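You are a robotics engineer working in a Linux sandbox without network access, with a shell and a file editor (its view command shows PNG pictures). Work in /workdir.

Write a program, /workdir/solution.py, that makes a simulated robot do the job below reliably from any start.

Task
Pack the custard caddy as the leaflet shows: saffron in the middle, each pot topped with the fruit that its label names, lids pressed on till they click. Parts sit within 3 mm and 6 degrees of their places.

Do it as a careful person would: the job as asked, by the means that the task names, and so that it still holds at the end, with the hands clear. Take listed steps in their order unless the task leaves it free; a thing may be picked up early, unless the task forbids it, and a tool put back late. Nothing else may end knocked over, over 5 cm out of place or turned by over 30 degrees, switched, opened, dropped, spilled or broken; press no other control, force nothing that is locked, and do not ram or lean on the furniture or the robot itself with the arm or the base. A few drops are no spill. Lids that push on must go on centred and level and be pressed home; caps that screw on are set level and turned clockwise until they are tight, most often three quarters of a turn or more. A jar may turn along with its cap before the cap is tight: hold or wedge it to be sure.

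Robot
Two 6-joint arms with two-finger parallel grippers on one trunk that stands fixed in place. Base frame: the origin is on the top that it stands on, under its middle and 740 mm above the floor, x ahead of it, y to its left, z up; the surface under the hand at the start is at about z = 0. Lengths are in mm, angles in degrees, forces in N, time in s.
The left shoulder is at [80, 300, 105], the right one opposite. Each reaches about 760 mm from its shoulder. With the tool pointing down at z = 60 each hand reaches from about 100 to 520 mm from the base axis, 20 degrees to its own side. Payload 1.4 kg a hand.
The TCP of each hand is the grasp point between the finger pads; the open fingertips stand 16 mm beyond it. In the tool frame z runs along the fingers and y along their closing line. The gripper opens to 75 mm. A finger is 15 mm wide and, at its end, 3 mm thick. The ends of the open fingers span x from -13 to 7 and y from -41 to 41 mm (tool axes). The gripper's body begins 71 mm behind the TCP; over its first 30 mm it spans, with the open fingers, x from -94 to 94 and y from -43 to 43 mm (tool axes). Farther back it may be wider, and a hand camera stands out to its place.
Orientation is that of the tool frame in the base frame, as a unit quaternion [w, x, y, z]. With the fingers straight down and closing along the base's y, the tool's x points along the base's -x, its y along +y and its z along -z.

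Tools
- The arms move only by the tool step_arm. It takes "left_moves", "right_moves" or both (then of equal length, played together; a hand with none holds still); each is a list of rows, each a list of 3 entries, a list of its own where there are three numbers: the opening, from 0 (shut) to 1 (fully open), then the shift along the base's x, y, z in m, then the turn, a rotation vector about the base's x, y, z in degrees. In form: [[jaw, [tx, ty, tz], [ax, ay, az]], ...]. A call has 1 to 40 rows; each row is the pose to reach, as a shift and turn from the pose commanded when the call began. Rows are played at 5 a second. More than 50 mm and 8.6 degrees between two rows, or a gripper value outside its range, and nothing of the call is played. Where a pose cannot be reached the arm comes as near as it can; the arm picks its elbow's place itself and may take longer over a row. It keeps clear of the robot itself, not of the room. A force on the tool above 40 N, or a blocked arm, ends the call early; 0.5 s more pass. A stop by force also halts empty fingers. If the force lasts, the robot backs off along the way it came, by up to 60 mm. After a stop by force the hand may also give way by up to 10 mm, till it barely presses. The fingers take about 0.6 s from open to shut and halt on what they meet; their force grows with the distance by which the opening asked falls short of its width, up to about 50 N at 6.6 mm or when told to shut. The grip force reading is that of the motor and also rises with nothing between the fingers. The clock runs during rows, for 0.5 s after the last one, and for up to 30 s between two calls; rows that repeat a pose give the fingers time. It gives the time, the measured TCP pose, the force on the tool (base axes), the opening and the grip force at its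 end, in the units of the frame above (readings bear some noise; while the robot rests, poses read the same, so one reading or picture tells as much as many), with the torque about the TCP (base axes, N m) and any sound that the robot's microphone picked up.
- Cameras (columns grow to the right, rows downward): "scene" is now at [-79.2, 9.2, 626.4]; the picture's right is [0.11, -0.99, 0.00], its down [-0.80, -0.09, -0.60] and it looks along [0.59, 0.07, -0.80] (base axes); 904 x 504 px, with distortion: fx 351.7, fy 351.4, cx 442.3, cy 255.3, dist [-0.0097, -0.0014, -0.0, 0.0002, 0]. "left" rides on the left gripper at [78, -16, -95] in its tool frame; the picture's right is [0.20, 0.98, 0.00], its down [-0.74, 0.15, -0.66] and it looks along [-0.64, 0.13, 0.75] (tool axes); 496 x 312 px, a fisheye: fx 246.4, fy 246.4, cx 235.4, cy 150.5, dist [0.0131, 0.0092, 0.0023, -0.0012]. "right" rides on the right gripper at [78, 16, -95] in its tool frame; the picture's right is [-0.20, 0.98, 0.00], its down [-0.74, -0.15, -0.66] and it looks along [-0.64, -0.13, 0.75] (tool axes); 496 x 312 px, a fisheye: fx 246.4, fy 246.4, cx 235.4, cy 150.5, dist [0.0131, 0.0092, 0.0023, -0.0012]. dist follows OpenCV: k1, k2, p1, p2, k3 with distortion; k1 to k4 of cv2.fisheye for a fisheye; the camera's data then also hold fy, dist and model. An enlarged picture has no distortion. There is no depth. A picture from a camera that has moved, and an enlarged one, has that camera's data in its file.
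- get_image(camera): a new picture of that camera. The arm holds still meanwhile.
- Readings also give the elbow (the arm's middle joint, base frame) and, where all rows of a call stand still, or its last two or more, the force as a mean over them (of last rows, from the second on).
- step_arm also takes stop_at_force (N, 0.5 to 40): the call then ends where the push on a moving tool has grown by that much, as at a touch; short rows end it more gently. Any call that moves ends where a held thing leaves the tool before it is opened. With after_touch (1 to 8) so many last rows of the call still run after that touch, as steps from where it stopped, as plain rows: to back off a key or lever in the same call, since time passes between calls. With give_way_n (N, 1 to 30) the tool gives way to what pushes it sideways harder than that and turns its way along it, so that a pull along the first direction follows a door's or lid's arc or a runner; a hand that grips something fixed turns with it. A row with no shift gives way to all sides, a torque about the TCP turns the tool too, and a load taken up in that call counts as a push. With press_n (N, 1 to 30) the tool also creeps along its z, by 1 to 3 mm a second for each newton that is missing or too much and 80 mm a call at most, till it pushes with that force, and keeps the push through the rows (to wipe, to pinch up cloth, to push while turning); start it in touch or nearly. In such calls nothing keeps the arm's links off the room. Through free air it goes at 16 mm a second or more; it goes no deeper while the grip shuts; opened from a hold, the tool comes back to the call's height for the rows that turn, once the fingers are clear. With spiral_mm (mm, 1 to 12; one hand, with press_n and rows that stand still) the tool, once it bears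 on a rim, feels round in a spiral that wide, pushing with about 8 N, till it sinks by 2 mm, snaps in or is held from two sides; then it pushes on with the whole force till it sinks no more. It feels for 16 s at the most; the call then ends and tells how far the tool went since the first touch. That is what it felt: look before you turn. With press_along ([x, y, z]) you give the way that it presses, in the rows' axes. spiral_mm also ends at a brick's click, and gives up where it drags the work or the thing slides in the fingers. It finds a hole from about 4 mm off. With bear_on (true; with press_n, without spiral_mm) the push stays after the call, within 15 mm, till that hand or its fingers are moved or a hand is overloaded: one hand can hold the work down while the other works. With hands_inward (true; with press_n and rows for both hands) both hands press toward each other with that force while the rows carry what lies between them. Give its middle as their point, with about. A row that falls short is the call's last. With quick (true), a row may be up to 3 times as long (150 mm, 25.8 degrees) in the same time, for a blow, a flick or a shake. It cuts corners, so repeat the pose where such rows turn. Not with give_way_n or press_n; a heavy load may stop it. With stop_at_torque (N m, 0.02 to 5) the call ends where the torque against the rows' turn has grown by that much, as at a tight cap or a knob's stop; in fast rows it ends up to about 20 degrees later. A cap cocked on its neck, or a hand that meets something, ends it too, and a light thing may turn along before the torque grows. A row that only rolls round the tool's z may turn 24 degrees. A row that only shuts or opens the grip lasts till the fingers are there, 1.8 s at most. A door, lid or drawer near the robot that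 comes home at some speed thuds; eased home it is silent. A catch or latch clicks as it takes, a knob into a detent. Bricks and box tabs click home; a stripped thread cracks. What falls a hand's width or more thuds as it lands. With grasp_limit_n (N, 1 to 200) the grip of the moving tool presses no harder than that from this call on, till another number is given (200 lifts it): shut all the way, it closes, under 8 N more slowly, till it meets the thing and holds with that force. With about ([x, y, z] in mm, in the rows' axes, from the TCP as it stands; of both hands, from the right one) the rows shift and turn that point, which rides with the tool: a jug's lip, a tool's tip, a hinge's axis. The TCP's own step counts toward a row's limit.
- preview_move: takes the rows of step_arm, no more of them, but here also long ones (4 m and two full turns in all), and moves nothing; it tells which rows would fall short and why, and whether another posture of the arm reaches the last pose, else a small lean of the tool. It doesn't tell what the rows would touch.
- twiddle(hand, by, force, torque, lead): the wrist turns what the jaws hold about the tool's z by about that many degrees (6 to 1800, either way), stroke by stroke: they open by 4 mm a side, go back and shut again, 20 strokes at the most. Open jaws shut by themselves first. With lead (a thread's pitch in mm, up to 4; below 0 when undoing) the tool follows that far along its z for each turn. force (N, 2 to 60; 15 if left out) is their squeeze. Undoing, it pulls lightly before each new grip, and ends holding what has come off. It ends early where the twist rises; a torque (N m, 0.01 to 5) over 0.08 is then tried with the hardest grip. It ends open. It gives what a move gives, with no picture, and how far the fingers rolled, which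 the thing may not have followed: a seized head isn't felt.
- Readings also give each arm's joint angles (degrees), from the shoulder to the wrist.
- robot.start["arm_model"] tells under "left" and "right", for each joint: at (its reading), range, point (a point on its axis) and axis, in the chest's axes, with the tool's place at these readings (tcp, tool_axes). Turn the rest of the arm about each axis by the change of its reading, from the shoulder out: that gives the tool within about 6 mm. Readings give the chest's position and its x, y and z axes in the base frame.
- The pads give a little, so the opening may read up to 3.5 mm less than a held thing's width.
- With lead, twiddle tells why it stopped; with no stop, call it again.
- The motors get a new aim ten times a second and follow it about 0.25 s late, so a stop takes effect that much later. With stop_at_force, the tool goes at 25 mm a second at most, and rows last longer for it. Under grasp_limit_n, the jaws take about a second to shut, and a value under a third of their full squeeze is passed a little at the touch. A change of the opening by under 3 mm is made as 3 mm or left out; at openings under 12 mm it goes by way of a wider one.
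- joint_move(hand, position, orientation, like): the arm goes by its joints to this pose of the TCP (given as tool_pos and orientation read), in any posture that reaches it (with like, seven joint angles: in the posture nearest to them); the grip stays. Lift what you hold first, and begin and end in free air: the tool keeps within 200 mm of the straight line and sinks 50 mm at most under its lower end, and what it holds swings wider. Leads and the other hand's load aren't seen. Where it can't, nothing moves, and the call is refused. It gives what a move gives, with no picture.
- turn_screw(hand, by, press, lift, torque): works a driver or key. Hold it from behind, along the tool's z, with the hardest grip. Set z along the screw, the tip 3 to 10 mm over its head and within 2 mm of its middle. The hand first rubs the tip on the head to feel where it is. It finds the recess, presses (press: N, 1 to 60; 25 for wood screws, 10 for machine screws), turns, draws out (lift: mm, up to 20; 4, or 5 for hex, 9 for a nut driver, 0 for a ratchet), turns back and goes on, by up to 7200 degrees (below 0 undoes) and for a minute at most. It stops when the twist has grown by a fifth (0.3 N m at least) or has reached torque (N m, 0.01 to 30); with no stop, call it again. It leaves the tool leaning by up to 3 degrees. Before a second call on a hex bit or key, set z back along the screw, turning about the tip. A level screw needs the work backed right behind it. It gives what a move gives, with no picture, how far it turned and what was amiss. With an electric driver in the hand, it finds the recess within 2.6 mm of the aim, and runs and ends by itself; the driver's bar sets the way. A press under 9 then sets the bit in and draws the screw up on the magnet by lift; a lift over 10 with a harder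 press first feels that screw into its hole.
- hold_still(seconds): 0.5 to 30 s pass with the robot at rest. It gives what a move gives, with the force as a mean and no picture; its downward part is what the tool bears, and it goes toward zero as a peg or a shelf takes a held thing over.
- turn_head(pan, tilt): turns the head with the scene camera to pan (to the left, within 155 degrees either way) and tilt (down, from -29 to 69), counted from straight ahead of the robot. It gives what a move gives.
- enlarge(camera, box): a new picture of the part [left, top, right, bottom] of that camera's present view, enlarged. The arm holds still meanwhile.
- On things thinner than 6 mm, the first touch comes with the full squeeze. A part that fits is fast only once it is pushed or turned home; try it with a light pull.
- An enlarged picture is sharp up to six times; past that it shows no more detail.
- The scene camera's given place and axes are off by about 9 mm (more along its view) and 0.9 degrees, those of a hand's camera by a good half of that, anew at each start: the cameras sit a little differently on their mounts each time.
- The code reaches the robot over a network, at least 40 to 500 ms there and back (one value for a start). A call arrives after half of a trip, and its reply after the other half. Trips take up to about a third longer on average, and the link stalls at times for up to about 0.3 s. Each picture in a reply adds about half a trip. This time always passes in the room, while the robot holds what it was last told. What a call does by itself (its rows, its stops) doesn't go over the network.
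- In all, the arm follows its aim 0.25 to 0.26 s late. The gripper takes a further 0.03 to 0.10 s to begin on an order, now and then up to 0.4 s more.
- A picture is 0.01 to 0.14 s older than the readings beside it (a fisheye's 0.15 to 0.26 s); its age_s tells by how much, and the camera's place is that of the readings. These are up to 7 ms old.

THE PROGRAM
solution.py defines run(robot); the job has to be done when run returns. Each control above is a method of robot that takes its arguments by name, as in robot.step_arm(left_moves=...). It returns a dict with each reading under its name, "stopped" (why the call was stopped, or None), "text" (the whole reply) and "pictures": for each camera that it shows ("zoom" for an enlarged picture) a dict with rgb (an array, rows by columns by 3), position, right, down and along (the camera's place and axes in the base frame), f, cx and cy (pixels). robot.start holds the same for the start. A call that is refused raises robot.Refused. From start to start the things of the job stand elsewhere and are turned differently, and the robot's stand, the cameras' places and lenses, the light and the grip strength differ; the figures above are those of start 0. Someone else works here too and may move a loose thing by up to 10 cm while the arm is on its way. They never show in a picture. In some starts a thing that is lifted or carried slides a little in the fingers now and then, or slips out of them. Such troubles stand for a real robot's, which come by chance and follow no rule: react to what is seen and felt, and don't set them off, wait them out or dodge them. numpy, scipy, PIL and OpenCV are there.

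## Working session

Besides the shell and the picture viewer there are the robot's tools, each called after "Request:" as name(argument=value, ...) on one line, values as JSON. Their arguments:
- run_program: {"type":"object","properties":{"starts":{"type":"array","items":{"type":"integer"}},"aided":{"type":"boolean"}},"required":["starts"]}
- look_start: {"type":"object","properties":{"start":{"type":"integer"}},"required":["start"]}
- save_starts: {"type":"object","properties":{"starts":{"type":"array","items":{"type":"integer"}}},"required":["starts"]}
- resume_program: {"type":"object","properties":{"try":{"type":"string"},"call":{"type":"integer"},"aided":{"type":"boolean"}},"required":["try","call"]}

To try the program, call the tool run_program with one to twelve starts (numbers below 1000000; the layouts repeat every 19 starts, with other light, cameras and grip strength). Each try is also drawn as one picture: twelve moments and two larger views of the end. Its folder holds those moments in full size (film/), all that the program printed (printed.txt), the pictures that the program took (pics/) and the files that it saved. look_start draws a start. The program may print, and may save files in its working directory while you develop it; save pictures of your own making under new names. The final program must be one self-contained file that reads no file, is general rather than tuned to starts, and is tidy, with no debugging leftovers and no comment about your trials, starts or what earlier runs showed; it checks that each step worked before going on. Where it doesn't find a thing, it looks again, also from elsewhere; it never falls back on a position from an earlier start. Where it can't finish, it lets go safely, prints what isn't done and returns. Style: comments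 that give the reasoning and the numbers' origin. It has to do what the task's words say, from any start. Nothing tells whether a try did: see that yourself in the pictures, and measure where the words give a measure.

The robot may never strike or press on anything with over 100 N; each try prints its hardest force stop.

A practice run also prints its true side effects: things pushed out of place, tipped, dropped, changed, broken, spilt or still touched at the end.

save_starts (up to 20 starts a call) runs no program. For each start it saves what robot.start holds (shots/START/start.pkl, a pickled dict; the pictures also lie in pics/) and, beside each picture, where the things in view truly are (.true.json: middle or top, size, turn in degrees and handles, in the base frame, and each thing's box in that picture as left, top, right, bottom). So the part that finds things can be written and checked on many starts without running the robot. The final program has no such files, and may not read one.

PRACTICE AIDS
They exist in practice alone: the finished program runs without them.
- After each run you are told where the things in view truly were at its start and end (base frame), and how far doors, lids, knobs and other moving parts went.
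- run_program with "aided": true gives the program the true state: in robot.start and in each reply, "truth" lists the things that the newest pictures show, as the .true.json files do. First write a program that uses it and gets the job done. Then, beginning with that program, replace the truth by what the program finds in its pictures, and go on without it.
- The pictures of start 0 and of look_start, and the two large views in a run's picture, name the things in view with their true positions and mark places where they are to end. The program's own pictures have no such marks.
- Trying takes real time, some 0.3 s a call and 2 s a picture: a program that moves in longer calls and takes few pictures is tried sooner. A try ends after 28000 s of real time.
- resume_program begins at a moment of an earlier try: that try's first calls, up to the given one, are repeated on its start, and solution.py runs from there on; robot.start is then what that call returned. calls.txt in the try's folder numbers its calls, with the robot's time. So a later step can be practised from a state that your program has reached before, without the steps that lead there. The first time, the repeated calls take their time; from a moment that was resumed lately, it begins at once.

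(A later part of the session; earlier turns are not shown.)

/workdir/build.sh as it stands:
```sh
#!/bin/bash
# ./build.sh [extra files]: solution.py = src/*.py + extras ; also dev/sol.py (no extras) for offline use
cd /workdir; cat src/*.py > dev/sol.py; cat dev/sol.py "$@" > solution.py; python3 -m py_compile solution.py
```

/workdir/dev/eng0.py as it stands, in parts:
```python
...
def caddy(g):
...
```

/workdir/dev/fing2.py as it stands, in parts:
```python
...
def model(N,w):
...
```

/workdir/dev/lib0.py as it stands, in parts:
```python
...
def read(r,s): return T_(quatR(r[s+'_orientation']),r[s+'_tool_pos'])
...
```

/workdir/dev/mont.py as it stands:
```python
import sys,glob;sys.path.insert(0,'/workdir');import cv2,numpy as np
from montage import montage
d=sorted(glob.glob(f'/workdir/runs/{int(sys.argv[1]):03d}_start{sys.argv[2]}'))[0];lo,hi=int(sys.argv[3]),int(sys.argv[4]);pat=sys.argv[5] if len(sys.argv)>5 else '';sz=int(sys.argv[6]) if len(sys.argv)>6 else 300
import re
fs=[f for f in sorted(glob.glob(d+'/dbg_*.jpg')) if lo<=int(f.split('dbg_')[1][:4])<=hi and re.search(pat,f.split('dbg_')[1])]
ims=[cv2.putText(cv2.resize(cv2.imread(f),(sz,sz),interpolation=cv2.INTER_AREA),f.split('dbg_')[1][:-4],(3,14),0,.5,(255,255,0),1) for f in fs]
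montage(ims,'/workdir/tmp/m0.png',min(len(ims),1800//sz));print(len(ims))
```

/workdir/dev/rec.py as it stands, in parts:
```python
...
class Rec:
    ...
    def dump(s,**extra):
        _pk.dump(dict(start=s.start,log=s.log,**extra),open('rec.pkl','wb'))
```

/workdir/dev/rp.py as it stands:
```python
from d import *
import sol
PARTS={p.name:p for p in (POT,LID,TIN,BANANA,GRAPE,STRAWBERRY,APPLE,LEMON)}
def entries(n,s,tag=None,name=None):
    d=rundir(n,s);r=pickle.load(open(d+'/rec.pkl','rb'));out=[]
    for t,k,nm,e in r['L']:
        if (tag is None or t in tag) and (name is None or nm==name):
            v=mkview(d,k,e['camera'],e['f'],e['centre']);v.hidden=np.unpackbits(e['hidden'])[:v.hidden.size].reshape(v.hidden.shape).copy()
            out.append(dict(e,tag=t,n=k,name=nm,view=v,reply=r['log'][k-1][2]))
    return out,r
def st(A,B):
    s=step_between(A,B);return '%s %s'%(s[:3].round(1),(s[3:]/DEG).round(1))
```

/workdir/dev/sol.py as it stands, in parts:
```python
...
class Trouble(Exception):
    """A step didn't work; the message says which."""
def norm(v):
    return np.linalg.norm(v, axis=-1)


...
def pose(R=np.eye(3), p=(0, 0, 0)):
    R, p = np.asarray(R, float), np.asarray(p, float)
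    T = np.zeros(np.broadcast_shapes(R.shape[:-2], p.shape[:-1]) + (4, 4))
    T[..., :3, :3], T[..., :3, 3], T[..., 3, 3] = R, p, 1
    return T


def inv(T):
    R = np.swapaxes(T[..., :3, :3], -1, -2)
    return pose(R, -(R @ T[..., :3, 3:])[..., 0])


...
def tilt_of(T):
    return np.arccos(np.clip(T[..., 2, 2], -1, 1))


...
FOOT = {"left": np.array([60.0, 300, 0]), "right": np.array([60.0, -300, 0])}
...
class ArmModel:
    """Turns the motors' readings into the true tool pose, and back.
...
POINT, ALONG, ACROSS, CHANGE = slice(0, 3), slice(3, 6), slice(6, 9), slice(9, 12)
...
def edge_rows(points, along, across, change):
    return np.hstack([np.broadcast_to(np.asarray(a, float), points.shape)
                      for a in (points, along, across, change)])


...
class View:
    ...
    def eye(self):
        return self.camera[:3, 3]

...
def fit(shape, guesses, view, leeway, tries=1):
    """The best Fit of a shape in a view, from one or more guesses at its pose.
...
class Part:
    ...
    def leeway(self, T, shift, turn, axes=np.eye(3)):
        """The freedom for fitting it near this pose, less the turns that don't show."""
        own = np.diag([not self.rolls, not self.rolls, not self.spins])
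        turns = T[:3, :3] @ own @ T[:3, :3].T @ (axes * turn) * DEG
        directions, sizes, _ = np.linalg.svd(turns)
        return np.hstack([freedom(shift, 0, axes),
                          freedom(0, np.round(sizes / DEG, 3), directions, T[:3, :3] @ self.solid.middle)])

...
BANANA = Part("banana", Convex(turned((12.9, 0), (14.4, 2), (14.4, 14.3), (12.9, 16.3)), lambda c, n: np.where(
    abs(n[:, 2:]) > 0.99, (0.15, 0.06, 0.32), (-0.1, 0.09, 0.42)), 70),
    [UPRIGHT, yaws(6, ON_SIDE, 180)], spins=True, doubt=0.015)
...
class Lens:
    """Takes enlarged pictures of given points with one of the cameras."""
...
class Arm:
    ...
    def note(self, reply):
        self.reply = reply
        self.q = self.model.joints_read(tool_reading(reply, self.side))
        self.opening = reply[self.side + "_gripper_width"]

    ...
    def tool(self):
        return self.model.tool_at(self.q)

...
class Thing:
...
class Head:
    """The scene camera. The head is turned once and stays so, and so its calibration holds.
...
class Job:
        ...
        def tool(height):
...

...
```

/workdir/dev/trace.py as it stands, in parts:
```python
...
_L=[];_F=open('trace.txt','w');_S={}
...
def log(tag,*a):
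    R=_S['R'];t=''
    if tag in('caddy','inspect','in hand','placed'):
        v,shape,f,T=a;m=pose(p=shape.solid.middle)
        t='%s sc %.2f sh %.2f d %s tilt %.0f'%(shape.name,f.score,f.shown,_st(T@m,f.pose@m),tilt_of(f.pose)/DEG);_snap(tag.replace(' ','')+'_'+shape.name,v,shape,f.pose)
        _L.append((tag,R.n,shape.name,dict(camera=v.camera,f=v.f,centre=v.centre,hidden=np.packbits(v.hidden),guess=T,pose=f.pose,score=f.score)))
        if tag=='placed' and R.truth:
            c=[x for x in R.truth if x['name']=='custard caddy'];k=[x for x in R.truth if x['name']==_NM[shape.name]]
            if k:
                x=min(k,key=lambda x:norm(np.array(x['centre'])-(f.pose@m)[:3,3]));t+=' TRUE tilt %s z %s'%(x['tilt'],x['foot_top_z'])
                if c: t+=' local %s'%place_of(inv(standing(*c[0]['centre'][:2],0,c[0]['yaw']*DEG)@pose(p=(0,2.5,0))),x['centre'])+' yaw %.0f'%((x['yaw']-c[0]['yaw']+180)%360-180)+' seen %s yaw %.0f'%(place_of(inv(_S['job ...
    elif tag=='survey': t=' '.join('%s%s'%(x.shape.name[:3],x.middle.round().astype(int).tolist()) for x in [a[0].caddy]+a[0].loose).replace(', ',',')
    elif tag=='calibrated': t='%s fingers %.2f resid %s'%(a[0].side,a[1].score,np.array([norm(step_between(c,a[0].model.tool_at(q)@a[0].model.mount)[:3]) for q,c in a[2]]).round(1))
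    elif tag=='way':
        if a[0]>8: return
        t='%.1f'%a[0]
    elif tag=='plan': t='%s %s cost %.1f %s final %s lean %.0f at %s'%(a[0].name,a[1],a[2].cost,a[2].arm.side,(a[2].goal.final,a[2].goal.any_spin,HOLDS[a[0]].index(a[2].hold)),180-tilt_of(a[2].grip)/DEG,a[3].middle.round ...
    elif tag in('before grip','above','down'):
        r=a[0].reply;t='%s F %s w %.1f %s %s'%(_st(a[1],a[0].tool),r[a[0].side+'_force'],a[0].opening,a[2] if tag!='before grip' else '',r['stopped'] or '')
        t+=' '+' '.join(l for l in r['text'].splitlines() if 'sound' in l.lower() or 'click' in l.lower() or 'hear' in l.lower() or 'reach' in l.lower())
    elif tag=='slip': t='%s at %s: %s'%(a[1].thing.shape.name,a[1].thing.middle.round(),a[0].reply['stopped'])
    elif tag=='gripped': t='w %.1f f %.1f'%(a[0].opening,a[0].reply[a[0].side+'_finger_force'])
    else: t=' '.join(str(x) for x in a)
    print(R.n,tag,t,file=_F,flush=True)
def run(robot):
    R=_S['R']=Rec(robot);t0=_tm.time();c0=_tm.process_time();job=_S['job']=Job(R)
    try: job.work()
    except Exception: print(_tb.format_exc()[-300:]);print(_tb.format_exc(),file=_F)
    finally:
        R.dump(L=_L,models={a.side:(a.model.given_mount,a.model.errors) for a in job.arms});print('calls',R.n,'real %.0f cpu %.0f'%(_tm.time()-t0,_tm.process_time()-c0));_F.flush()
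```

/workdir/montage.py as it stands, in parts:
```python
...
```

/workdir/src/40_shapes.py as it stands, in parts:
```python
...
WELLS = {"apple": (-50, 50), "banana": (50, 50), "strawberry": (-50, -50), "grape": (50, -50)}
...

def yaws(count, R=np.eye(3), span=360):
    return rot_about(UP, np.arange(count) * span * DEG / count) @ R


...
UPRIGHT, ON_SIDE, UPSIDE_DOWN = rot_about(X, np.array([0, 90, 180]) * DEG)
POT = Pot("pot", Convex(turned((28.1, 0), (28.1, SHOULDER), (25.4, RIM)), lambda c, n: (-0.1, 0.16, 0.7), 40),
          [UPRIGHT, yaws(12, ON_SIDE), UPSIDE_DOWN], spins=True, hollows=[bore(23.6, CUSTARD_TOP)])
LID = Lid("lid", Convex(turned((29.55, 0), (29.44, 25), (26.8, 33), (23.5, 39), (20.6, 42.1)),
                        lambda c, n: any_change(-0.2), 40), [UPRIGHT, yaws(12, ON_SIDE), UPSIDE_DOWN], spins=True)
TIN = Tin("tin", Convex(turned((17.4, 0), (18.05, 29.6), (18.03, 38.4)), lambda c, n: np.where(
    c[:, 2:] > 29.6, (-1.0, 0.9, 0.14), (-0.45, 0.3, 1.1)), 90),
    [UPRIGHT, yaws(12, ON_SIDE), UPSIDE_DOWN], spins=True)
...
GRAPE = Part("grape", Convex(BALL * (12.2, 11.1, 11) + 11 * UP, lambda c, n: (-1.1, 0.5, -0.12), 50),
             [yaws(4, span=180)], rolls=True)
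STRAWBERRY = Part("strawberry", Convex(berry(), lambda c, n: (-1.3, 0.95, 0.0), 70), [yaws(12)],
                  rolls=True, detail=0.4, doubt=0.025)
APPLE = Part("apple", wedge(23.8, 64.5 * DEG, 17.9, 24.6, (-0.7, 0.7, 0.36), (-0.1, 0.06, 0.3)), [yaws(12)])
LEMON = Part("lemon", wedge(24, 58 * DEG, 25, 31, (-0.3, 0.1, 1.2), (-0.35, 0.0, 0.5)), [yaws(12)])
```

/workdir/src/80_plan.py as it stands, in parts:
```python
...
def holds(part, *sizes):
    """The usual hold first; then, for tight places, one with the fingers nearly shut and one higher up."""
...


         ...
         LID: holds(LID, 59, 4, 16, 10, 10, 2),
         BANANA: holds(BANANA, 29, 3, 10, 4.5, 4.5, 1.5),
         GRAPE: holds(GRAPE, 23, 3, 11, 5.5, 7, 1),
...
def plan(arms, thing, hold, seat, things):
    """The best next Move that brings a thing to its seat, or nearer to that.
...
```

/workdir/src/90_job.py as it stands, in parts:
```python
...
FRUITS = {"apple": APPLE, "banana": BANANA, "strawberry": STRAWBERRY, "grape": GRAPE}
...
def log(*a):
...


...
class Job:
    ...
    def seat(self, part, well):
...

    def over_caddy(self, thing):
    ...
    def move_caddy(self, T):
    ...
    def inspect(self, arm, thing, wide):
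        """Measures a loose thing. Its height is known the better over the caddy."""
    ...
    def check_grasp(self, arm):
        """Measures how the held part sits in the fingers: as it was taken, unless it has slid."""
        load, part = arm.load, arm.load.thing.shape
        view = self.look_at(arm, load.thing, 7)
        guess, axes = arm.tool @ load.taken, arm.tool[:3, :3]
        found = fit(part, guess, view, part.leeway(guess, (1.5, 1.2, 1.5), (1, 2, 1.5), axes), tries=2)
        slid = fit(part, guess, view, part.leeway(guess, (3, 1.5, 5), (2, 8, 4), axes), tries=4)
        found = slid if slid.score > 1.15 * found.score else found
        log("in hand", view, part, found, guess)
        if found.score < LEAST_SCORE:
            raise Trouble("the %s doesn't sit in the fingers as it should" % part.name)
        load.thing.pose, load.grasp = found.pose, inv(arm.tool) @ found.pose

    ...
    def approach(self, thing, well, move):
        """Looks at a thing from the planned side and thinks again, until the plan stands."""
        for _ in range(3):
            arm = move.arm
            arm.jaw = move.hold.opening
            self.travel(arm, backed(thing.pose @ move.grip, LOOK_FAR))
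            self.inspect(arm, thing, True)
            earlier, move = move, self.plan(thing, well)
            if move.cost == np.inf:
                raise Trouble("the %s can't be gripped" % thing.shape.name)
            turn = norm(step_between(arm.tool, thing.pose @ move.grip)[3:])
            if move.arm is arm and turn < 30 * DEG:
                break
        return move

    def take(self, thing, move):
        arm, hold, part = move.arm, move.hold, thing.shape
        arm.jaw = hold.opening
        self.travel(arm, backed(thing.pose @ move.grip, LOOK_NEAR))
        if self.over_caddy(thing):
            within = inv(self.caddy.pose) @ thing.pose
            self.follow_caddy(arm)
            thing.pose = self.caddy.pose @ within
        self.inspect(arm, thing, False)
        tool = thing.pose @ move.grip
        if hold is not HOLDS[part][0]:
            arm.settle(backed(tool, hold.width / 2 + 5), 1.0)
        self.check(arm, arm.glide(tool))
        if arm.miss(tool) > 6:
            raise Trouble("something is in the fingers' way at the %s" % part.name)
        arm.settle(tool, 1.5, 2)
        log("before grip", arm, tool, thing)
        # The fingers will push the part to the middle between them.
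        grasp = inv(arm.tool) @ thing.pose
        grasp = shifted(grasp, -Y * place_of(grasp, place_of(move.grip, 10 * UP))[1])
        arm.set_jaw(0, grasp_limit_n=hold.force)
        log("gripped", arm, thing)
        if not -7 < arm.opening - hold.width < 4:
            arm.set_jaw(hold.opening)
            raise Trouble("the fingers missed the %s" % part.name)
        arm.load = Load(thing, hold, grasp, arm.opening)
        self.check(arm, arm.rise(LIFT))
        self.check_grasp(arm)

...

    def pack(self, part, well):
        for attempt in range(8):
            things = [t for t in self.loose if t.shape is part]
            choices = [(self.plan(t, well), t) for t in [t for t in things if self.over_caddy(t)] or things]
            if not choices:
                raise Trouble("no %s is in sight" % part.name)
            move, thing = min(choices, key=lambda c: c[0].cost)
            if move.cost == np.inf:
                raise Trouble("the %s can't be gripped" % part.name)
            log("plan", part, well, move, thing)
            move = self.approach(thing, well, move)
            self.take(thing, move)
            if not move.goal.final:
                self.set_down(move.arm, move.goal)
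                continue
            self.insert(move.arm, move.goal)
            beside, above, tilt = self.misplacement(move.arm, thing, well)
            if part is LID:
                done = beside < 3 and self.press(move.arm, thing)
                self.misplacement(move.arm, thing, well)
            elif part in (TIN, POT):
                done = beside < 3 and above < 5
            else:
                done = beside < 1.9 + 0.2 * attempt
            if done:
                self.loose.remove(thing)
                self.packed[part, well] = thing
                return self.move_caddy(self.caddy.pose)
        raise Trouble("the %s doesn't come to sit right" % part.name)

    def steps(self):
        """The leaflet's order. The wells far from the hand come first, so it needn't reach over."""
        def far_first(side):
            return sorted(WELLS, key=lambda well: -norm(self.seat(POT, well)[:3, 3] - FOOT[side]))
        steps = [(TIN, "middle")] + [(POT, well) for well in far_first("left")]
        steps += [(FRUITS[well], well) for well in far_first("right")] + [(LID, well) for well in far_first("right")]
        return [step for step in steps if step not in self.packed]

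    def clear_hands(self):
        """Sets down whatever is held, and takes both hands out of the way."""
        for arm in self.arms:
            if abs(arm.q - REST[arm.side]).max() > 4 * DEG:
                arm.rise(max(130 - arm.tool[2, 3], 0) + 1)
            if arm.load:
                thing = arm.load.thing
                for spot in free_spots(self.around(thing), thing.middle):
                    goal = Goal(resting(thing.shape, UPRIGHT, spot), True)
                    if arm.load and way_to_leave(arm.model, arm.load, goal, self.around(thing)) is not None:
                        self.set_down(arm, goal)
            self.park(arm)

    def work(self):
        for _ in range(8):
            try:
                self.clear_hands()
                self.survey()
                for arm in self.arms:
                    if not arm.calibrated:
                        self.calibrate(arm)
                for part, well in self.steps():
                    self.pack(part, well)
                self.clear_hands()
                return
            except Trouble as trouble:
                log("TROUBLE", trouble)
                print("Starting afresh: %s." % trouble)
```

```bash
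cd /workdir && cut -c1-200 runs/019_start3/trace.txt | sed -n '/^332/,/^352/p' | head -20; python3 dev/mont.py 19 7 266 342 'banana' 360
```

```text
332 down [-1.1 -0.1 -0.2] [ 0.   0.2 -0.2] F [1.9, -1.7, 1.2] w 24.2   
333 down [-0.1  0.5 -0.5] [-0.1  0.2  0.3] F [-0.9, 0.7, 0.1] w 24.2   
336 caddy caddy sc 0.80 sh 0.33 d [1.7 0.7 0.6] [ 0.  -0.   0.2] tilt 0
337 placed banana sc 0.79 sh 1.00 d [-2.3 -2.1  0.1] [0.4 0.3 0. ] tilt 1 TRUE tilt 0 z [55.0, 71.0] local [52.1 47.4 63. ] yaw 136 seen [52.2 47.8 62.8] yaw 40
337 TROUBLE the banana can't be gripped
348 survey cad[364,5,14] gra[341,-169,21] lem[379,175,20] lid[495,-286,27] lid[308,-430,29] lid[404,-340,31] lid[307,-328,31]
348 TROUBLE no banana is in sight
359 survey cad[364,5,14] gra[341,-169,21] lem[379,175,20] lid[495,-286,27] lid[308,-430,29] lid[404,-340,31] lid[307,-328,31]
359 TROUBLE no banana is in sight
368 survey cad[364,5,14] gra[341,-170,21] lem[379,175,20] lid[495,-286,27] lid[308,-430,29] lid[404,-341,31] lid[307,-328,31]
368 TROUBLE no banana is in sight
377 survey cad[364,5,14] gra[341,-169,21] lem[379,175,20] lid[495,-286,27] lid[308,-430,29] lid[404,-341,31] lid[307,-328,31]
377 TROUBLE no banana is in sight
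386 survey cad[364,5,14] gra[341,-169,21] lem[379,175,20] lid[495,-286,27] lid[308,-430,29] lid[404,-340,31] lid[307,-328,31]
386 TROUBLE no banana is in sight
395 survey cad[364,5,14] gra[341,-169,21] lem[379,175,20] lid[495,-286,27] lid[308,-430,29] lid[404,-340,31] lid[307,-328,31]
395 TROUBLE no banana is in sight
404 survey cad[364,5,14] gra[341,-169,21] lem[379,175,20] lid[495,-286,27] lid[308,-430,29] lid[404,-340,31] lid[307,-328,31]
404 TROUBLE no banana is in sight
15
```

View /workdir/tmp/m0.png

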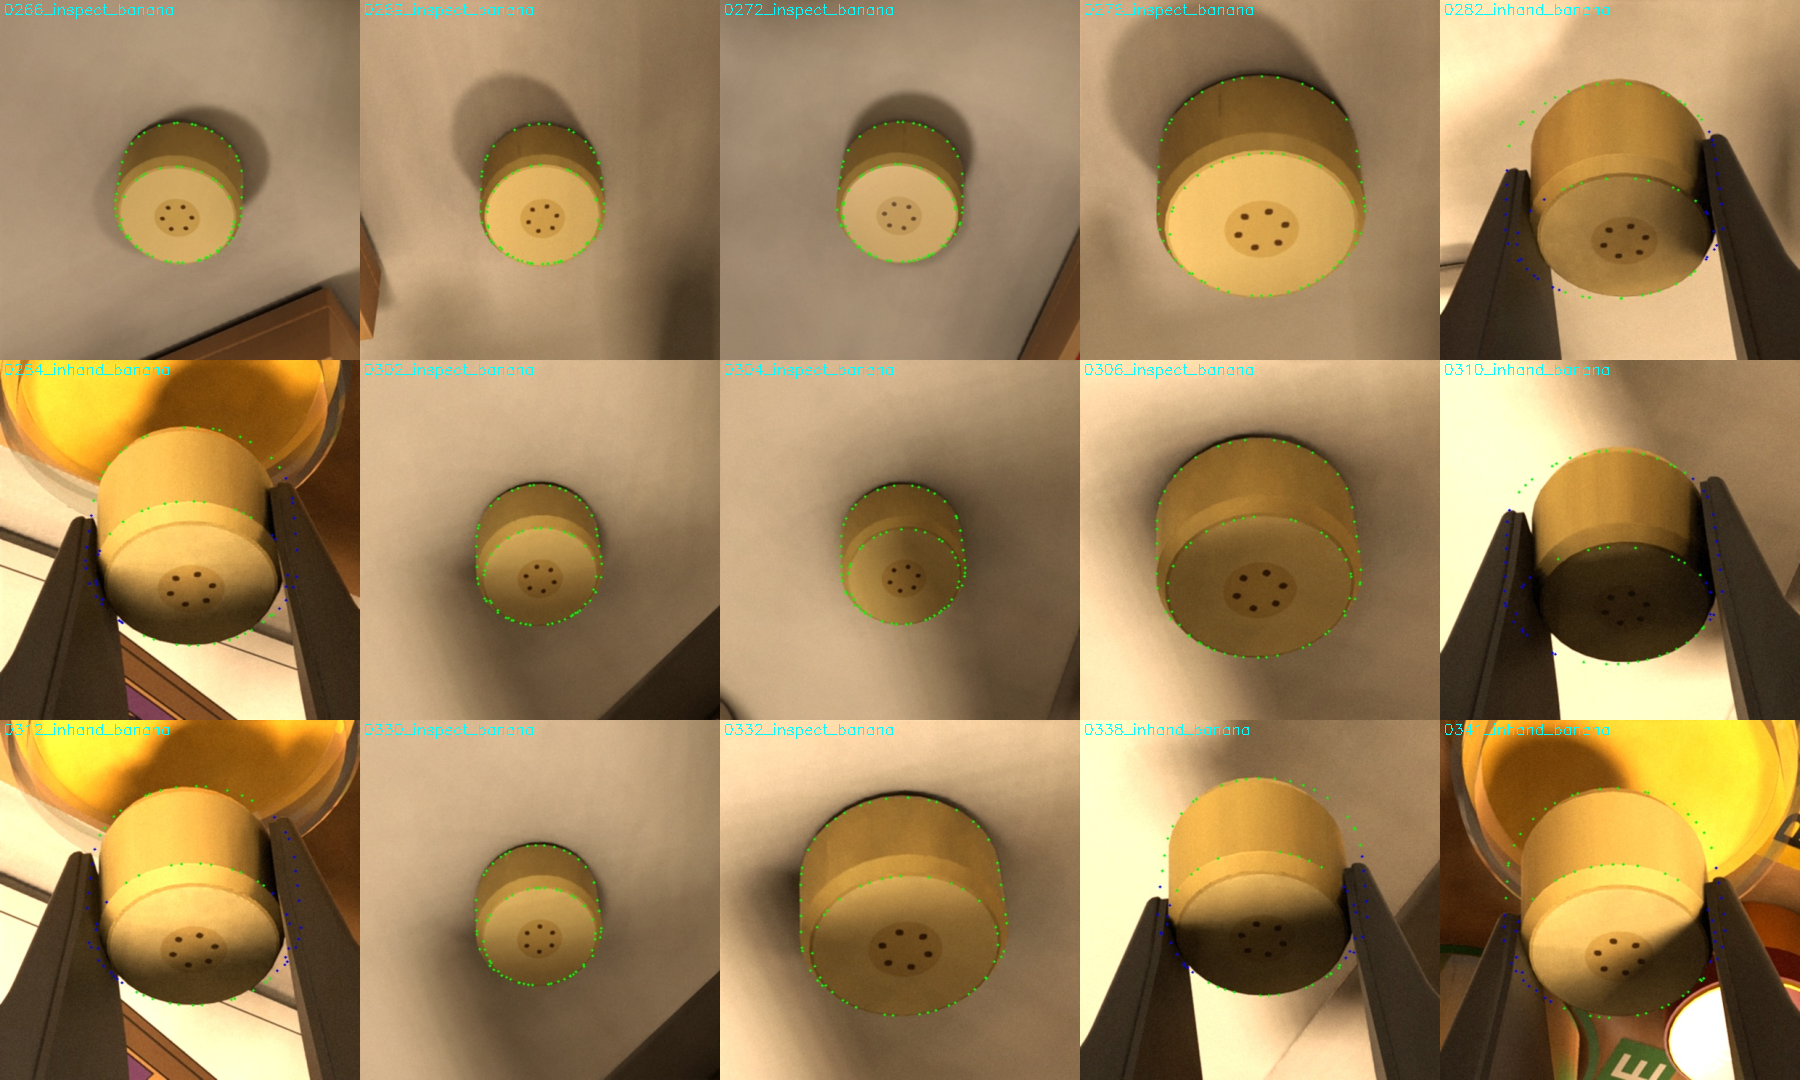

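```bash
cd /workdir && ls start0 start0/pics shots/3 shots/3/pics; python3 -c "
import json
d=json.load(open('shots/3/pics/000_scene.true.json'))
print(type(d), d.keys() if isinstance(d,dict) else len(d))
for t in (d if isinstance(d,list) else d.get('things',[]))[:9]: print(t)
"; python3 dev/mont.py 19 3 181 291 'apple' 300
```

```text
shots/3:
pics
start.pkl

shots/3/pics:
000_left.json
000_left.png
000_left.true.json
000_right.json
000_right.png
000_right.true.json
000_scene.json
000_scene.png
000_scene.true.json

start0:
pics

start0/pics:
000_left.json
000_left.png
000_right.json
000_right.png
000_scene.json
000_scene.png
<class 'dict'> dict_keys(['time_s', 'things'])
{'name': 'custard caddy', 'centre': [363.0, 14.0, 15.0], 'size': [200.0, 205.0, 29.0], 'yaw': -91.0, 'tilt': 0, 'foot_top_z': [0.0, 29.0], 'box': [386, 179, 508, 286]}
{'name': 'saffron tin', 'centre': [390.0, 449.0, 20.0], 'size': [36.0, 36.0, 39.0], 'yaw': 40.0, 'tilt': 0, 'foot_top_z': [0.0, 39.0], 'box': [199, 193, 229, 221]}
{'name': 'custard pot', 'centre': [433.0, 356.0, 37.0], 'size': [56.0, 56.0, 53.0], 'yaw': -167.0, 'tilt': 0, 'foot_top_z': [10.0, 63.0], 'box': [247, 165, 286, 205]}
{'name': 'custard pot', 'centre': [324.0, 273.0, 37.0], 'size': [56.0, 56.0, 53.0], 'yaw': 91.0, 'tilt': 0, 'foot_top_z': [10.0, 63.0], 'box': [277, 214, 318, 256]}
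{'name': 'custard pot', 'centre': [222.0, 379.0, 31.0], 'size': [56.0, 56.0, 53.0], 'yaw': 118.0, 'tilt': 10, 'foot_top_z': [-2.0, 64.0], 'box': [194, 264, 243, 307]}
{'name': 'custard pot', 'centre': [424.0, 274.0, 37.0], 'size': [56.0, 56.0, 53.0], 'yaw': 91.0, 'tilt': 0, 'foot_top_z': [10.0, 63.0], 'box': [291, 170, 328, 211]}
{'name': 'ripe strawberry', 'centre': [225.0, -103.0, 14.0], 'size': [31.0, 31.0, 29.0], 'yaw': 10.0, 'tilt': 0, 'foot_top_z': [0.0, 29.0], 'box': [509, 292, 530, 312]}
{'name': 'seedless grape', 'centre': [342.0, -161.0, 21.0], 'size': [25.0, 22.0, 22.0], 'yaw': 149.0, 'tilt': 0, 'foot_top_z': [10.0, 32.0], 'box': [542, 234, 557, 249]}
{'name': 'apple piece', 'centre': [254.0, -193.0, 21.0], 'size': [36.0, 24.0, 22.0], 'yaw': -147.0, 'tilt': 0, 'foot_top_z': [10.0, 32.0], 'box': [560, 278, 582, 301]}
24
```

View /workdir/runs/019_start3/film.png

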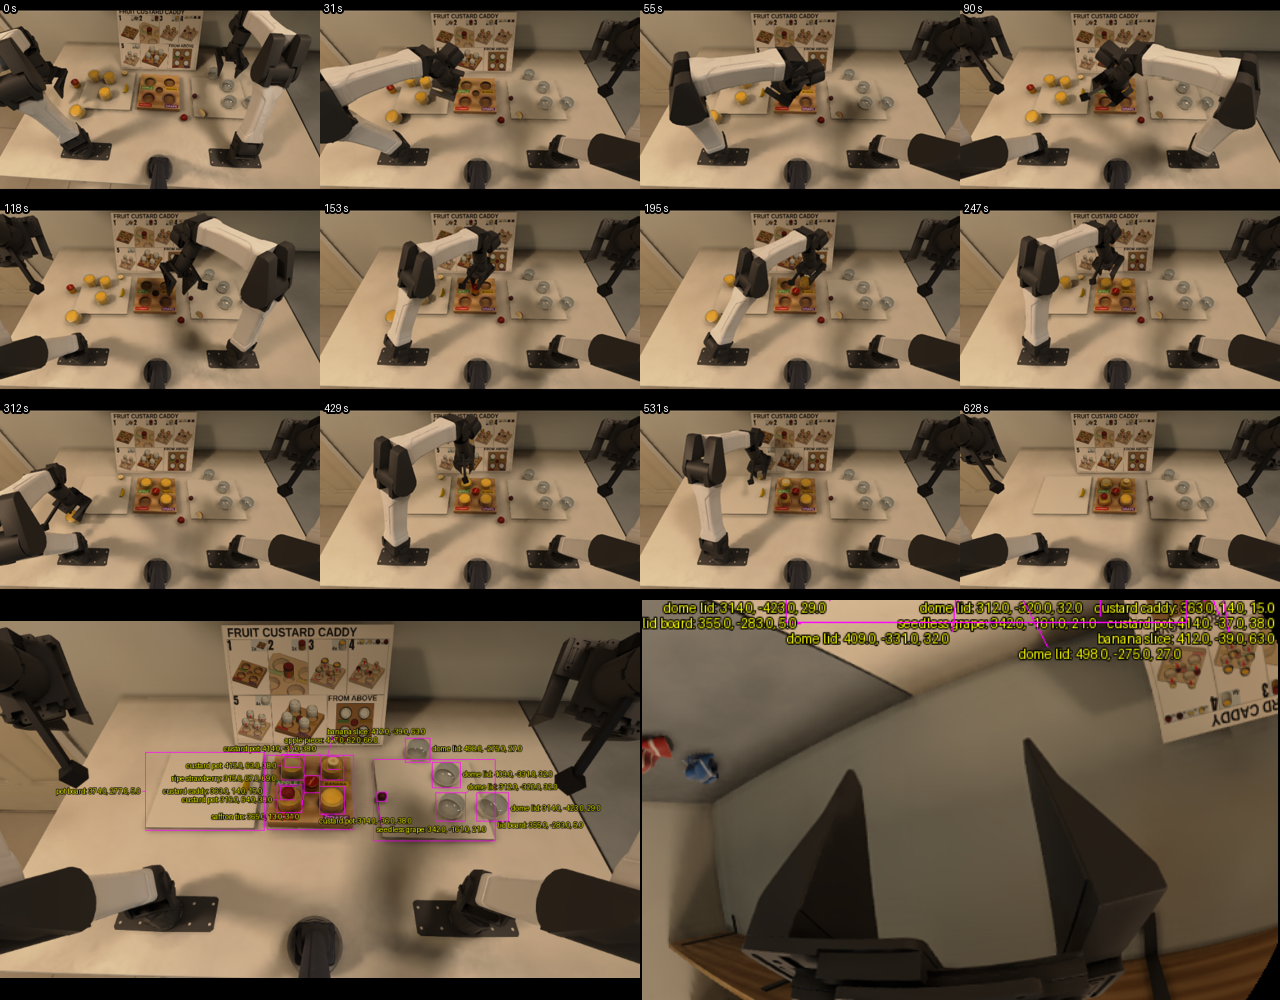

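View /workdir/tmp/m0.png

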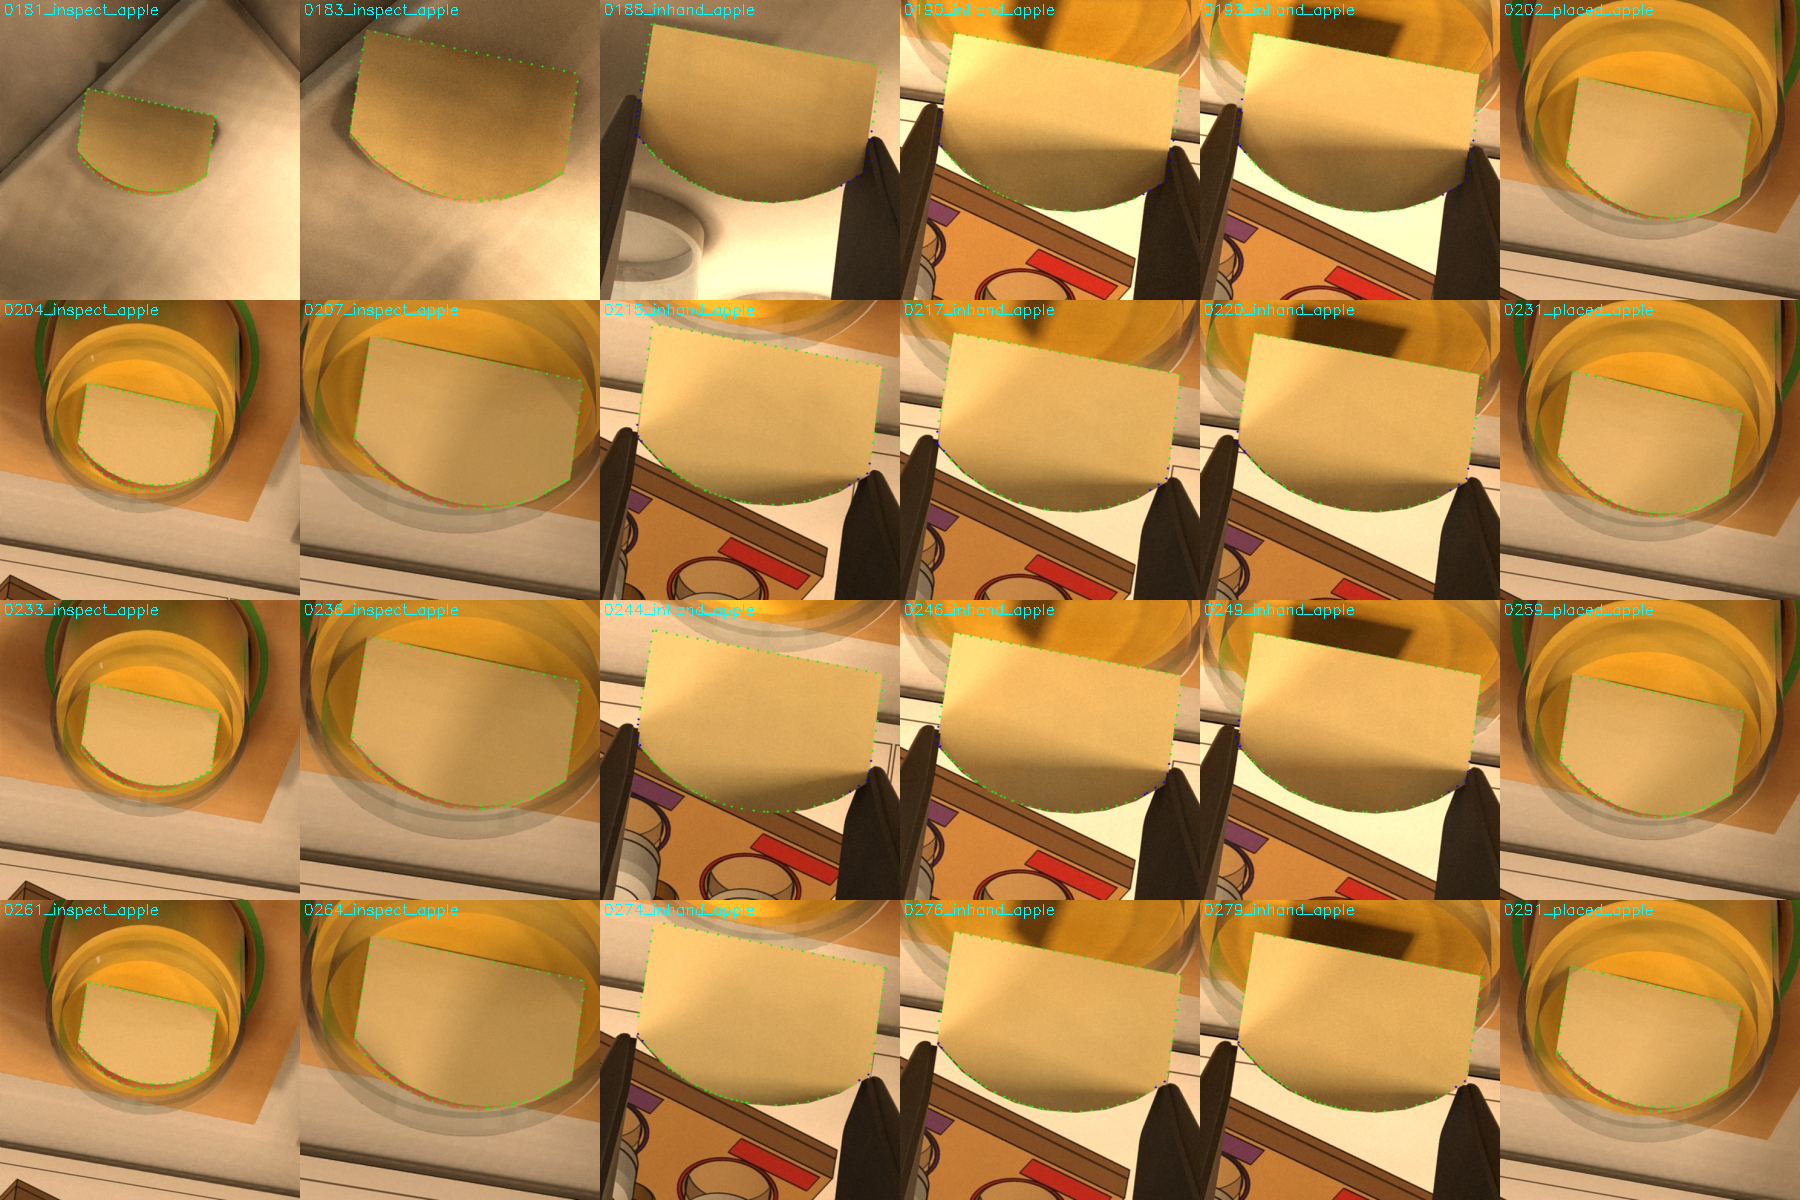

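```bash
cd /workdir/dev && cat > x.py <<'E'
from rp import *
class Sq:
    def __init__(s,part,M): s.part,s.M,s.detail,s.doubt=part,M,part.detail,0.0
    def edges(s,eye):
        m=s.part.solid.middle;r=s.part.edges(m+np.linalg.solve(s.M,eye-m)).copy()
        r[:,POINT]=m+(r[:,POINT]-m)@s.M;r[:,ALONG]=r[:,ALONG]@s.M;return r
E,r=entries(19,7,['in hand'],'banana');E2,r2=entries(19,3,['in hand'],'banana')
for e in E[:6]+E2:
    rr=r if any(e is x for x in E) else r2
    side='left' if e['n']<290 or rr is r2 else 'right'
    m=ArmModel(side,*rr['models'][side]);tool=e['camera']@inv(m.mount);G=e['guess'];ax=G[:3,:3].T@tool[:3,1];v=e['view'];v.plain=False
    out=[]
    for ra in (0.8,0.83,0.86,0.89,0.92):
      for b in (1,1.04,1.08):
        M=b*np.eye(3)+(ra-b)*np.outer(ax,ax);f=fit(Sq(BANANA,M),G,v,BANANA.leeway(G,(1.5,1.2,1.5),(1,2,1.5),tool[:3,:3]),tries=2)
        out.append((round(f.score,2),ra,b,((f.pose-G)@np.r_[BANANA.solid.middle,1])[:3]@tool[:3,:3]))
    out.sort(key=lambda o:-o[0]);print(e['n'],[(a,b,c,d.round(1).tolist()) for a,b,c,d in out[:3]])
E
python3 x.py
```

```text
282 [(np.float64(0.52), 0.8, 1, [-0.8, -0.7, -0.7]), (np.float64(0.51), 0.83, 1, [-0.6, -0.9, -1.0]), (np.float64(0.51), 0.92, 1, [-1.0, 0.1, -1.1])]
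284 [(np.float64(0.53), 0.89, 1.04, [-1.5, -0.5, -0.5]), (np.float64(0.53), 0.89, 1.08, [-2.4, -0.6, 0.1]), (np.float64(0.53), 0.92, 1.04, [-1.5, -0.2, -0.3])]
310 [(np.float64(0.74), 0.86, 1, [-2.5, -0.1, -0.4]), (np.float64(0.72), 0.83, 1, [-1.7, 0.1, -1.3]), (np.float64(0.69), 0.89, 1, [-2.5, -0.3, -0.3])]
312 [(np.float64(0.83), 0.86, 1, [-1.1, 0.4, -2.0]), (np.float64(0.82), 0.83, 1, [-0.7, 0.3, -2.5]), (np.float64(0.79), 0.83, 1.04, [-2.9, 0.0, 0.5])]
338 [(np.float64(0.82), 0.83, 1, [1.9, 0.4, 0.5]), (np.float64(0.8), 0.86, 1.04, [-0.4, -0.1, 4.0]), (np.float64(0.71), 0.8, 1, [2.2, 0.6, 0.1])]
341 [(np.float64(0.78), 0.86, 1, [0.9, 0.1, 1.7]), (np.float64(0.76), 0.83, 1, [1.9, 0.4, 0.2]), (np.float64(0.7), 0.86, 1.04, [0.2, -0.1, 3.1])]
322 [(np.float64(0.85), 0.86, 1.04, [-0.9, 0.2, 1.8]), (np.float64(0.84), 0.83, 1, [1.5, -0.4, -1.6]), (np.float64(0.83), 0.89, 1, [0.1, -0.1, 0.2])]
324 [(np.float64(0.82), 0.86, 1, [0.2, 0.0, 0.0]), (np.float64(0.8), 0.89, 1, [-0.3, 0.2, 0.7]), (np.float64(0.77), 0.86, 1.04, [-0.7, 0.2, 1.7])]
327 [(np.float64(0.83), 0.86, 1, [0.4, -0.0, -0.2]), (np.float64(0.79), 0.89, 1, [-0.1, 0.0, 0.4]), (np.float64(0.77), 0.89, 1.04, [-1.7, 0.4, 2.8])]
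```

```bash
cd /workdir && python3 - <<'E'
def sub(p,a,b,n=1):
    s=open(p).read();assert s.count(a)>=1,(p,a);open(p,'w').write(s.replace(a,b,n))
sub('src/40_shapes.py','''def yaws(count''','''class Squeezed:
    """A soft part as it looks when pressed to a share of its width along an axis of its own."""

    def __init__(self, part, axis, share):
        self.part, self.detail, self.doubt = part, part.detail, 0.02
        self.strain = np.eye(3) + (share - 1) * np.outer(axis, axis)

    def edges(self, eye):
        middle = self.part.solid.middle
        rows = self.part.edges(middle + np.linalg.solve(self.strain, eye - middle))
        return edge_rows(middle + (rows[:, POINT] - middle) @ self.strain, rows[:, ALONG] @ self.strain,
                         rows[:, ACROSS], rows[:, CHANGE])


def yaws(count''')
sub('src/80_plan.py','BANANA: holds(BANANA, 29, 3,','BANANA: holds(BANANA, 29, 1.5,')
sub('src/90_job.py','''        found = fit(part, guess, view, part.leeway(guess, (1.5, 1.2, 1.5), (1, 2, 1.5), axes), tries=2)
        slid = fit(part, guess, view, part.leeway(guess, (3, 1.5, 5), (2, 8, 4), axes), tries=4)
        found = slid if slid.score > 1.15 * found.score else found
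        log("in hand", view, part, found, guess)
''','''        shape = part
        if part in (BANANA, LID) and tilt_of(load.taken @ pose(ON_SIDE)) > 0:
            shape = Squeezed(part, load.taken[1, :3], min((arm.opening + 0.5) / load.hold.width, 1))
        found = fit(shape, guess, view, part.leeway(guess, (0.7, 0.7, 0.7), (1, 1.5, 1.5), axes), tries=2)
        slid = fit(shape, guess, view, part.leeway(guess, (3, 1.5, 5), (2, 8, 4), axes), tries=4)
        log("slid", found.score, slid.score)
        found = slid if slid.score > 1.15 * found.score else found
        log("in hand", view, part, found, guess, shape)
''')
sub('src/90_job.py',' and tilt_of(load.taken @ pose(ON_SIDE)) > 0:',':')
sub('src/90_job.py','''        log("before grip", arm, tool, thing)
''','''        log("before grip", arm, tool, thing)
        self.inspect(arm, thing, False)
''')
s=open('src/90_job.py').read()
a=s.index('    def pack(self');b=s.index('            log("plan"')
s=s[:a]+'''    def pack(self, part, well):
        """Brings a part to its seat; false if none of its kind can be gripped as things stand."""
        for attempt in range(8):
            things = [t for t in self.loose if t.shape is part]
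            choices = [(self.plan(t, well), t) for t in [t for t in things if self.over_caddy(t)] or things]
            if not choices:
                raise Trouble("no %s is in sight" % part.name)
            move, thing = min(choices, key=lambda c: c[0].cost)
            if move.cost == np.inf:
                return False
'''+s[b:]
s=s.replace('''                return self.move_caddy(self.caddy.pose)
''','''                self.move_caddy(self.caddy.pose)
                return True
''')
a=s.index('    def steps(self');b=s.index('    def clear_hands')
s=s[:a]+'''    def stages(self):
        """What is left to do, in the leaflet's order. Far wells come first, to save reaching over."""
        def far_first(side):
            return sorted(WELLS, key=lambda well: -norm(self.seat(POT, well)[:3, 3] - FOOT[side]))
        stages = [[(TIN, "middle")], [(POT, well) for well in far_first("left")],
                  [(FRUITS[well], well) for well in far_first("right")], [(LID, well) for well in far_first("right")]]
        stages = [[step for step in stage if step not in self.packed] for stage in stages]
        return [stage for stage in stages if stage]

'''+s[b:]
s=s.replace('''                for part, well in self.steps():
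                    self.pack(part, well)
''','''                self.pack_all()
''').replace('''    def work(self):''','''    def pack_all(self):
        while self.stages():
            stage = self.stages()[0]
            if not any(self.pack(*step) for step in stage):
                raise Trouble("the %s can't be gripped" % stage[0][0].name)

    def work(self):''')
open('src/90_job.py','w').write(s)
sub('dev/trace.py','v,shape,f,T=a;','v,shape,f,T=a[:4];')
sub('dev/trace.py',"+shape.name,v,shape,f.pose)","+shape.name,v,a[4] if len(a)>4 else shape,f.pose)")
sub('dev/trace.py',"    elif tag=='way':","    elif tag=='slid':\n        _S['slid']='(%.2f %.2f)'%a;return\n    elif tag=='way':")
sub('dev/trace.py',"        _L.append(","        if tag=='in hand': t+=' '+_S['slid']\n        _L.append(")
sub('dev/trace.py',"    R=_S['R'];t=''\n","    R=_S['R'];t=''\n    if tag=='plan' or tag=='TROUBLE': _save()\n")
s=open('dev/trace.py').read()
s=s[:s.index('def run(robot)')]+'''_SH={x.name:x for x in (POT,LID,TIN,BANANA,GRAPE,STRAWBERRY,APPLE,LEMON,Board,Leaflet,Post,Plate,Caddy)}
def _save():
    j=_S['job'];f=lambda L:[(t.shape.name,t.pose) for t in L]
    if j.caddy is not None: _pk.dump(dict(start=_S['R'].start,caddy=j.caddy.pose,fixed=f(j.fixed),loose=f(j.loose),packed=[(p.name,w,t.pose) for (p,w),t in j.packed.items()],head=j.head.camera,arms=[(a.model.errors,a.lead,a.jaw,a.calibrated) for a in j.arms]),open('state_%04d.pkl'%_S['R'].n,'wb'))
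def _load(R,fn,n):
    d=_pk.load(open(fn,'rb'));now=R.start;R.start=d['start'];j=Job(R);f=lambda L:[Thing(_SH[n],T) for n,T in L];R.n=n
    j.caddy=Thing(Caddy,d['caddy']);j.fixed=f(d['fixed']);j.loose=f(d['loose']);j.packed={(_SH[p],w):Thing(_SH[p],T) for p,w,T in d['packed']}
    j.head=Head.__new__(Head);j.head.lens=Lens(R,'scene');j.head.camera=d['head'];j.head.calibrated=True
    r=R.hold_still(seconds=0.5)
    for a,(e,lead,jaw,c) in zip(j.arms,d['arms']):
        a.model=ArmModel(a.side,a.model.given_mount,e);a.lead,a.jaw,a.calibrated=lead,jaw,c;a.note(r)
    return j
_RESUME=None
def _experiment(job):
    try: job.pack_all();job.clear_hands()
    except Trouble as t: log('TROUBLE',t);job.work()
def run(robot):
    R=_S['R']=Rec(robot);t0=_tm.time();c0=_tm.process_time();job=_S['job']=_load(R,*_RESUME) if _RESUME else Job(R)
    try: _experiment(job) if _RESUME else job.work()
    except Exception: print(_tb.format_exc()[-300:]);print(_tb.format_exc(),file=_F)
    finally:
        R.dump(L=_L,models={a.side:(a.model.given_mount,a.model.errors) for a in job.arms});print('calls',R.n,'real %.0f cpu %.0f'%(_tm.time()-t0,_tm.process_time()-c0));_F.flush()
'''
open('dev/trace.py','w').write(s)
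s=open('src/90_job.py').read().replace('for _ in range(8):\n            try:','for _ in range(3):\n            try:').replace('beside < 1.9 + 0.2 * attempt','beside < 4.9 + 0.2 * attempt');open('src/90_job.py','w').write(s)
E
./build.sh dev/trace.py
```

```text
(no output)
```

Request:
run_program(starts=[3,8], aided=true)

```text
start 3: the program ran to its end; ended at 1183 s after 719 calls; force stops 0; side effects: none; picture: runs/020_start3/film.png
truly, at the start (base frame, mm): custard caddy middle [363.0, 14.0, 15.0], turned -91.0 degrees; saffron tin middle [390.0, 449.0, 20.0], turned 40.0 degrees; custard pot middle [433.0, 356.0, 37.0], turned -167.0 degrees; custard pot middle [324.0, 273.0, 37.0], turned 91.0 degrees; custard pot middle [222.0, 379.0, 31.0], turned 118.0 degrees; custard pot middle [424.0, 274.0, 37.0], turned 91.0 degrees; ripe strawberry middle [225.0, -103.0, 14.0], turned 10.0 degrees; seedless grape middle [342.0, -161.0, 21.0], turned 149.0 degrees; apple piece middle [254.0, -193.0, 21.0], turned -147.0 degrees; banana slice middle [476.0, 206.0, 18.0], turned 97.0 degrees; dome lid middle [312.0, -320.0, 32.0], turned -16.0 degrees; dome lid middle [314.0, -423.0, 29.0], turned -79.0 degrees; dome lid middle [409.0, -331.0, 32.0], turned 77.0 degrees; dome lid middle [498.0, -275.0, 27.0], turned 10.0 degrees; lid board middle [355.0, -283.0, 5.0], turned -90.0 degrees; pot board middle [374.0, 277.0, 5.0], turned -89.0 degrees
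truly, at the end (base frame, mm): custard caddy middle [363.0, 14.0, 15.0], turned -91.0 degrees; saffron tin middle [365.0, 13.0, 31.0], turned -56.0 degrees; custard pot middle [414.0, -37.0, 38.0], turned 117.0 degrees; custard pot middle [315.0, -35.0, 38.0], turned 29.0 degrees; custard pot middle [316.0, 64.0, 38.0], turned 70.0 degrees; custard pot middle [417.0, 63.0, 38.0], turned 89.0 degrees; ripe strawberry middle [316.0, 65.0, 69.0], turned 5.0 degrees; seedless grape middle [314.0, -34.0, 66.0], turned 167.0 degrees; apple piece middle [419.0, 64.0, 66.0], turned -70.0 degrees; banana slice middle [415.0, -37.0, 63.0], turned 66.0 degrees; dome lid middle [312.0, -320.0, 32.0], turned -16.0 degrees; dome lid middle [314.0, -423.0, 29.0], turned -79.0 degrees; dome lid middle [409.0, -331.0, 32.0], turned 77.0 degrees; dome lid middle [417.0, 63.0, 80.0], turned 79.0 degrees; lemon wedge middle [374.0, 185.0, 20.0], turned 176.0 degrees; caddy leaflet middle [622.0, 26.0, 133.0], turned -89.0 degrees
Starting afresh: the pot isn't where it was.
Starting afresh: something is in the fingers' way at the apple.
Starting afresh: the lid doesn't come to sit right.
calls 719 real 831 cpu 98

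start 8: the program ran to its end; ended at 903 s after 666 calls; force stops 0; side effects: none; picture: runs/020_start8/film.png
truly, at the start (base frame, mm): custard caddy middle [363.0, -29.0, 15.0], turned 1.0 degrees; saffron tin middle [509.0, 297.0, 20.0], turned -161.0 degrees; custard pot middle [447.0, 157.0, 37.0], turned 18.0 degrees; custard pot middle [318.0, 254.0, 37.0], turned 87.0 degrees; custard pot middle [286.0, 382.0, 37.0], turned -11.0 degrees; custard pot middle [418.0, 249.0, 37.0], turned 87.0 degrees; ripe strawberry middle [288.0, -235.0, 24.0], turned 90.0 degrees; seedless grape middle [500.0, -413.0, 11.0], turned 84.0 degrees; apple piece middle [413.0, -386.0, 21.0], turned -88.0 degrees; banana slice middle [234.0, 219.0, 13.0], turned -95.0 degrees; dome lid middle [318.0, -321.0, 32.0], turned 90.0 degrees; dome lid middle [287.0, -420.0, 32.0], turned 175.0 degrees; dome lid middle [395.0, -315.0, 32.0], turned 7.0 degrees; dome lid middle [202.0, -189.0, 22.0], turned -160.0 degrees; pot board middle [368.0, 256.0, 5.0], turned -93.0 degrees; lid board middle [368.0, -325.0, 5.0], turned -90.0 degrees
truly, at the end (base frame, mm): custard caddy middle [363.0, -29.0, 15.0], turned 1.0 degrees; saffron tin middle [363.0, -27.0, 31.0], turned 153.0 degrees; custard pot middle [312.0, 23.0, 38.0], turned -12.0 degrees; custard pot middle [313.0, -77.0, 38.0], turned 48.0 degrees; custard pot middle [413.0, 24.0, 38.0], turned -116.0 degrees; custard pot middle [413.0, -77.0, 38.0], turned 57.0 degrees; ripe strawberry middle [315.0, -74.0, 69.0], turned 89.0 degrees; seedless grape middle [412.0, -76.0, 66.0], turned 124.0 degrees; apple piece middle [313.0, 25.0, 66.0], turned 0.0 degrees; banana slice middle [412.0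, 23.0, 63.0], turned -149.0 degrees; dome lid middle [318.0, -321.0, 32.0], turned 90.0 degrees; dome lid middle [287.0, -420.0, 32.0], turned 175.0 degrees; dome lid middle [413.0, 24.0, 80.0], turned 12.0 degrees; dome lid middle [202.0, -189.0, 22.0], turned -160.0 degrees; lemon wedge middle [363.0, 163.0, 20.0], turned 172.0 degrees; caddy leaflet middle [615.0, -40.0, 133.0], turned -92.0 degrees
Starting afresh: the banana can't be put there from this grip.
Starting afresh: the grape can't be put there from this grip.
Starting afresh: something is in the fingers' way at the lid.
calls 666 real 660 cpu 91
```

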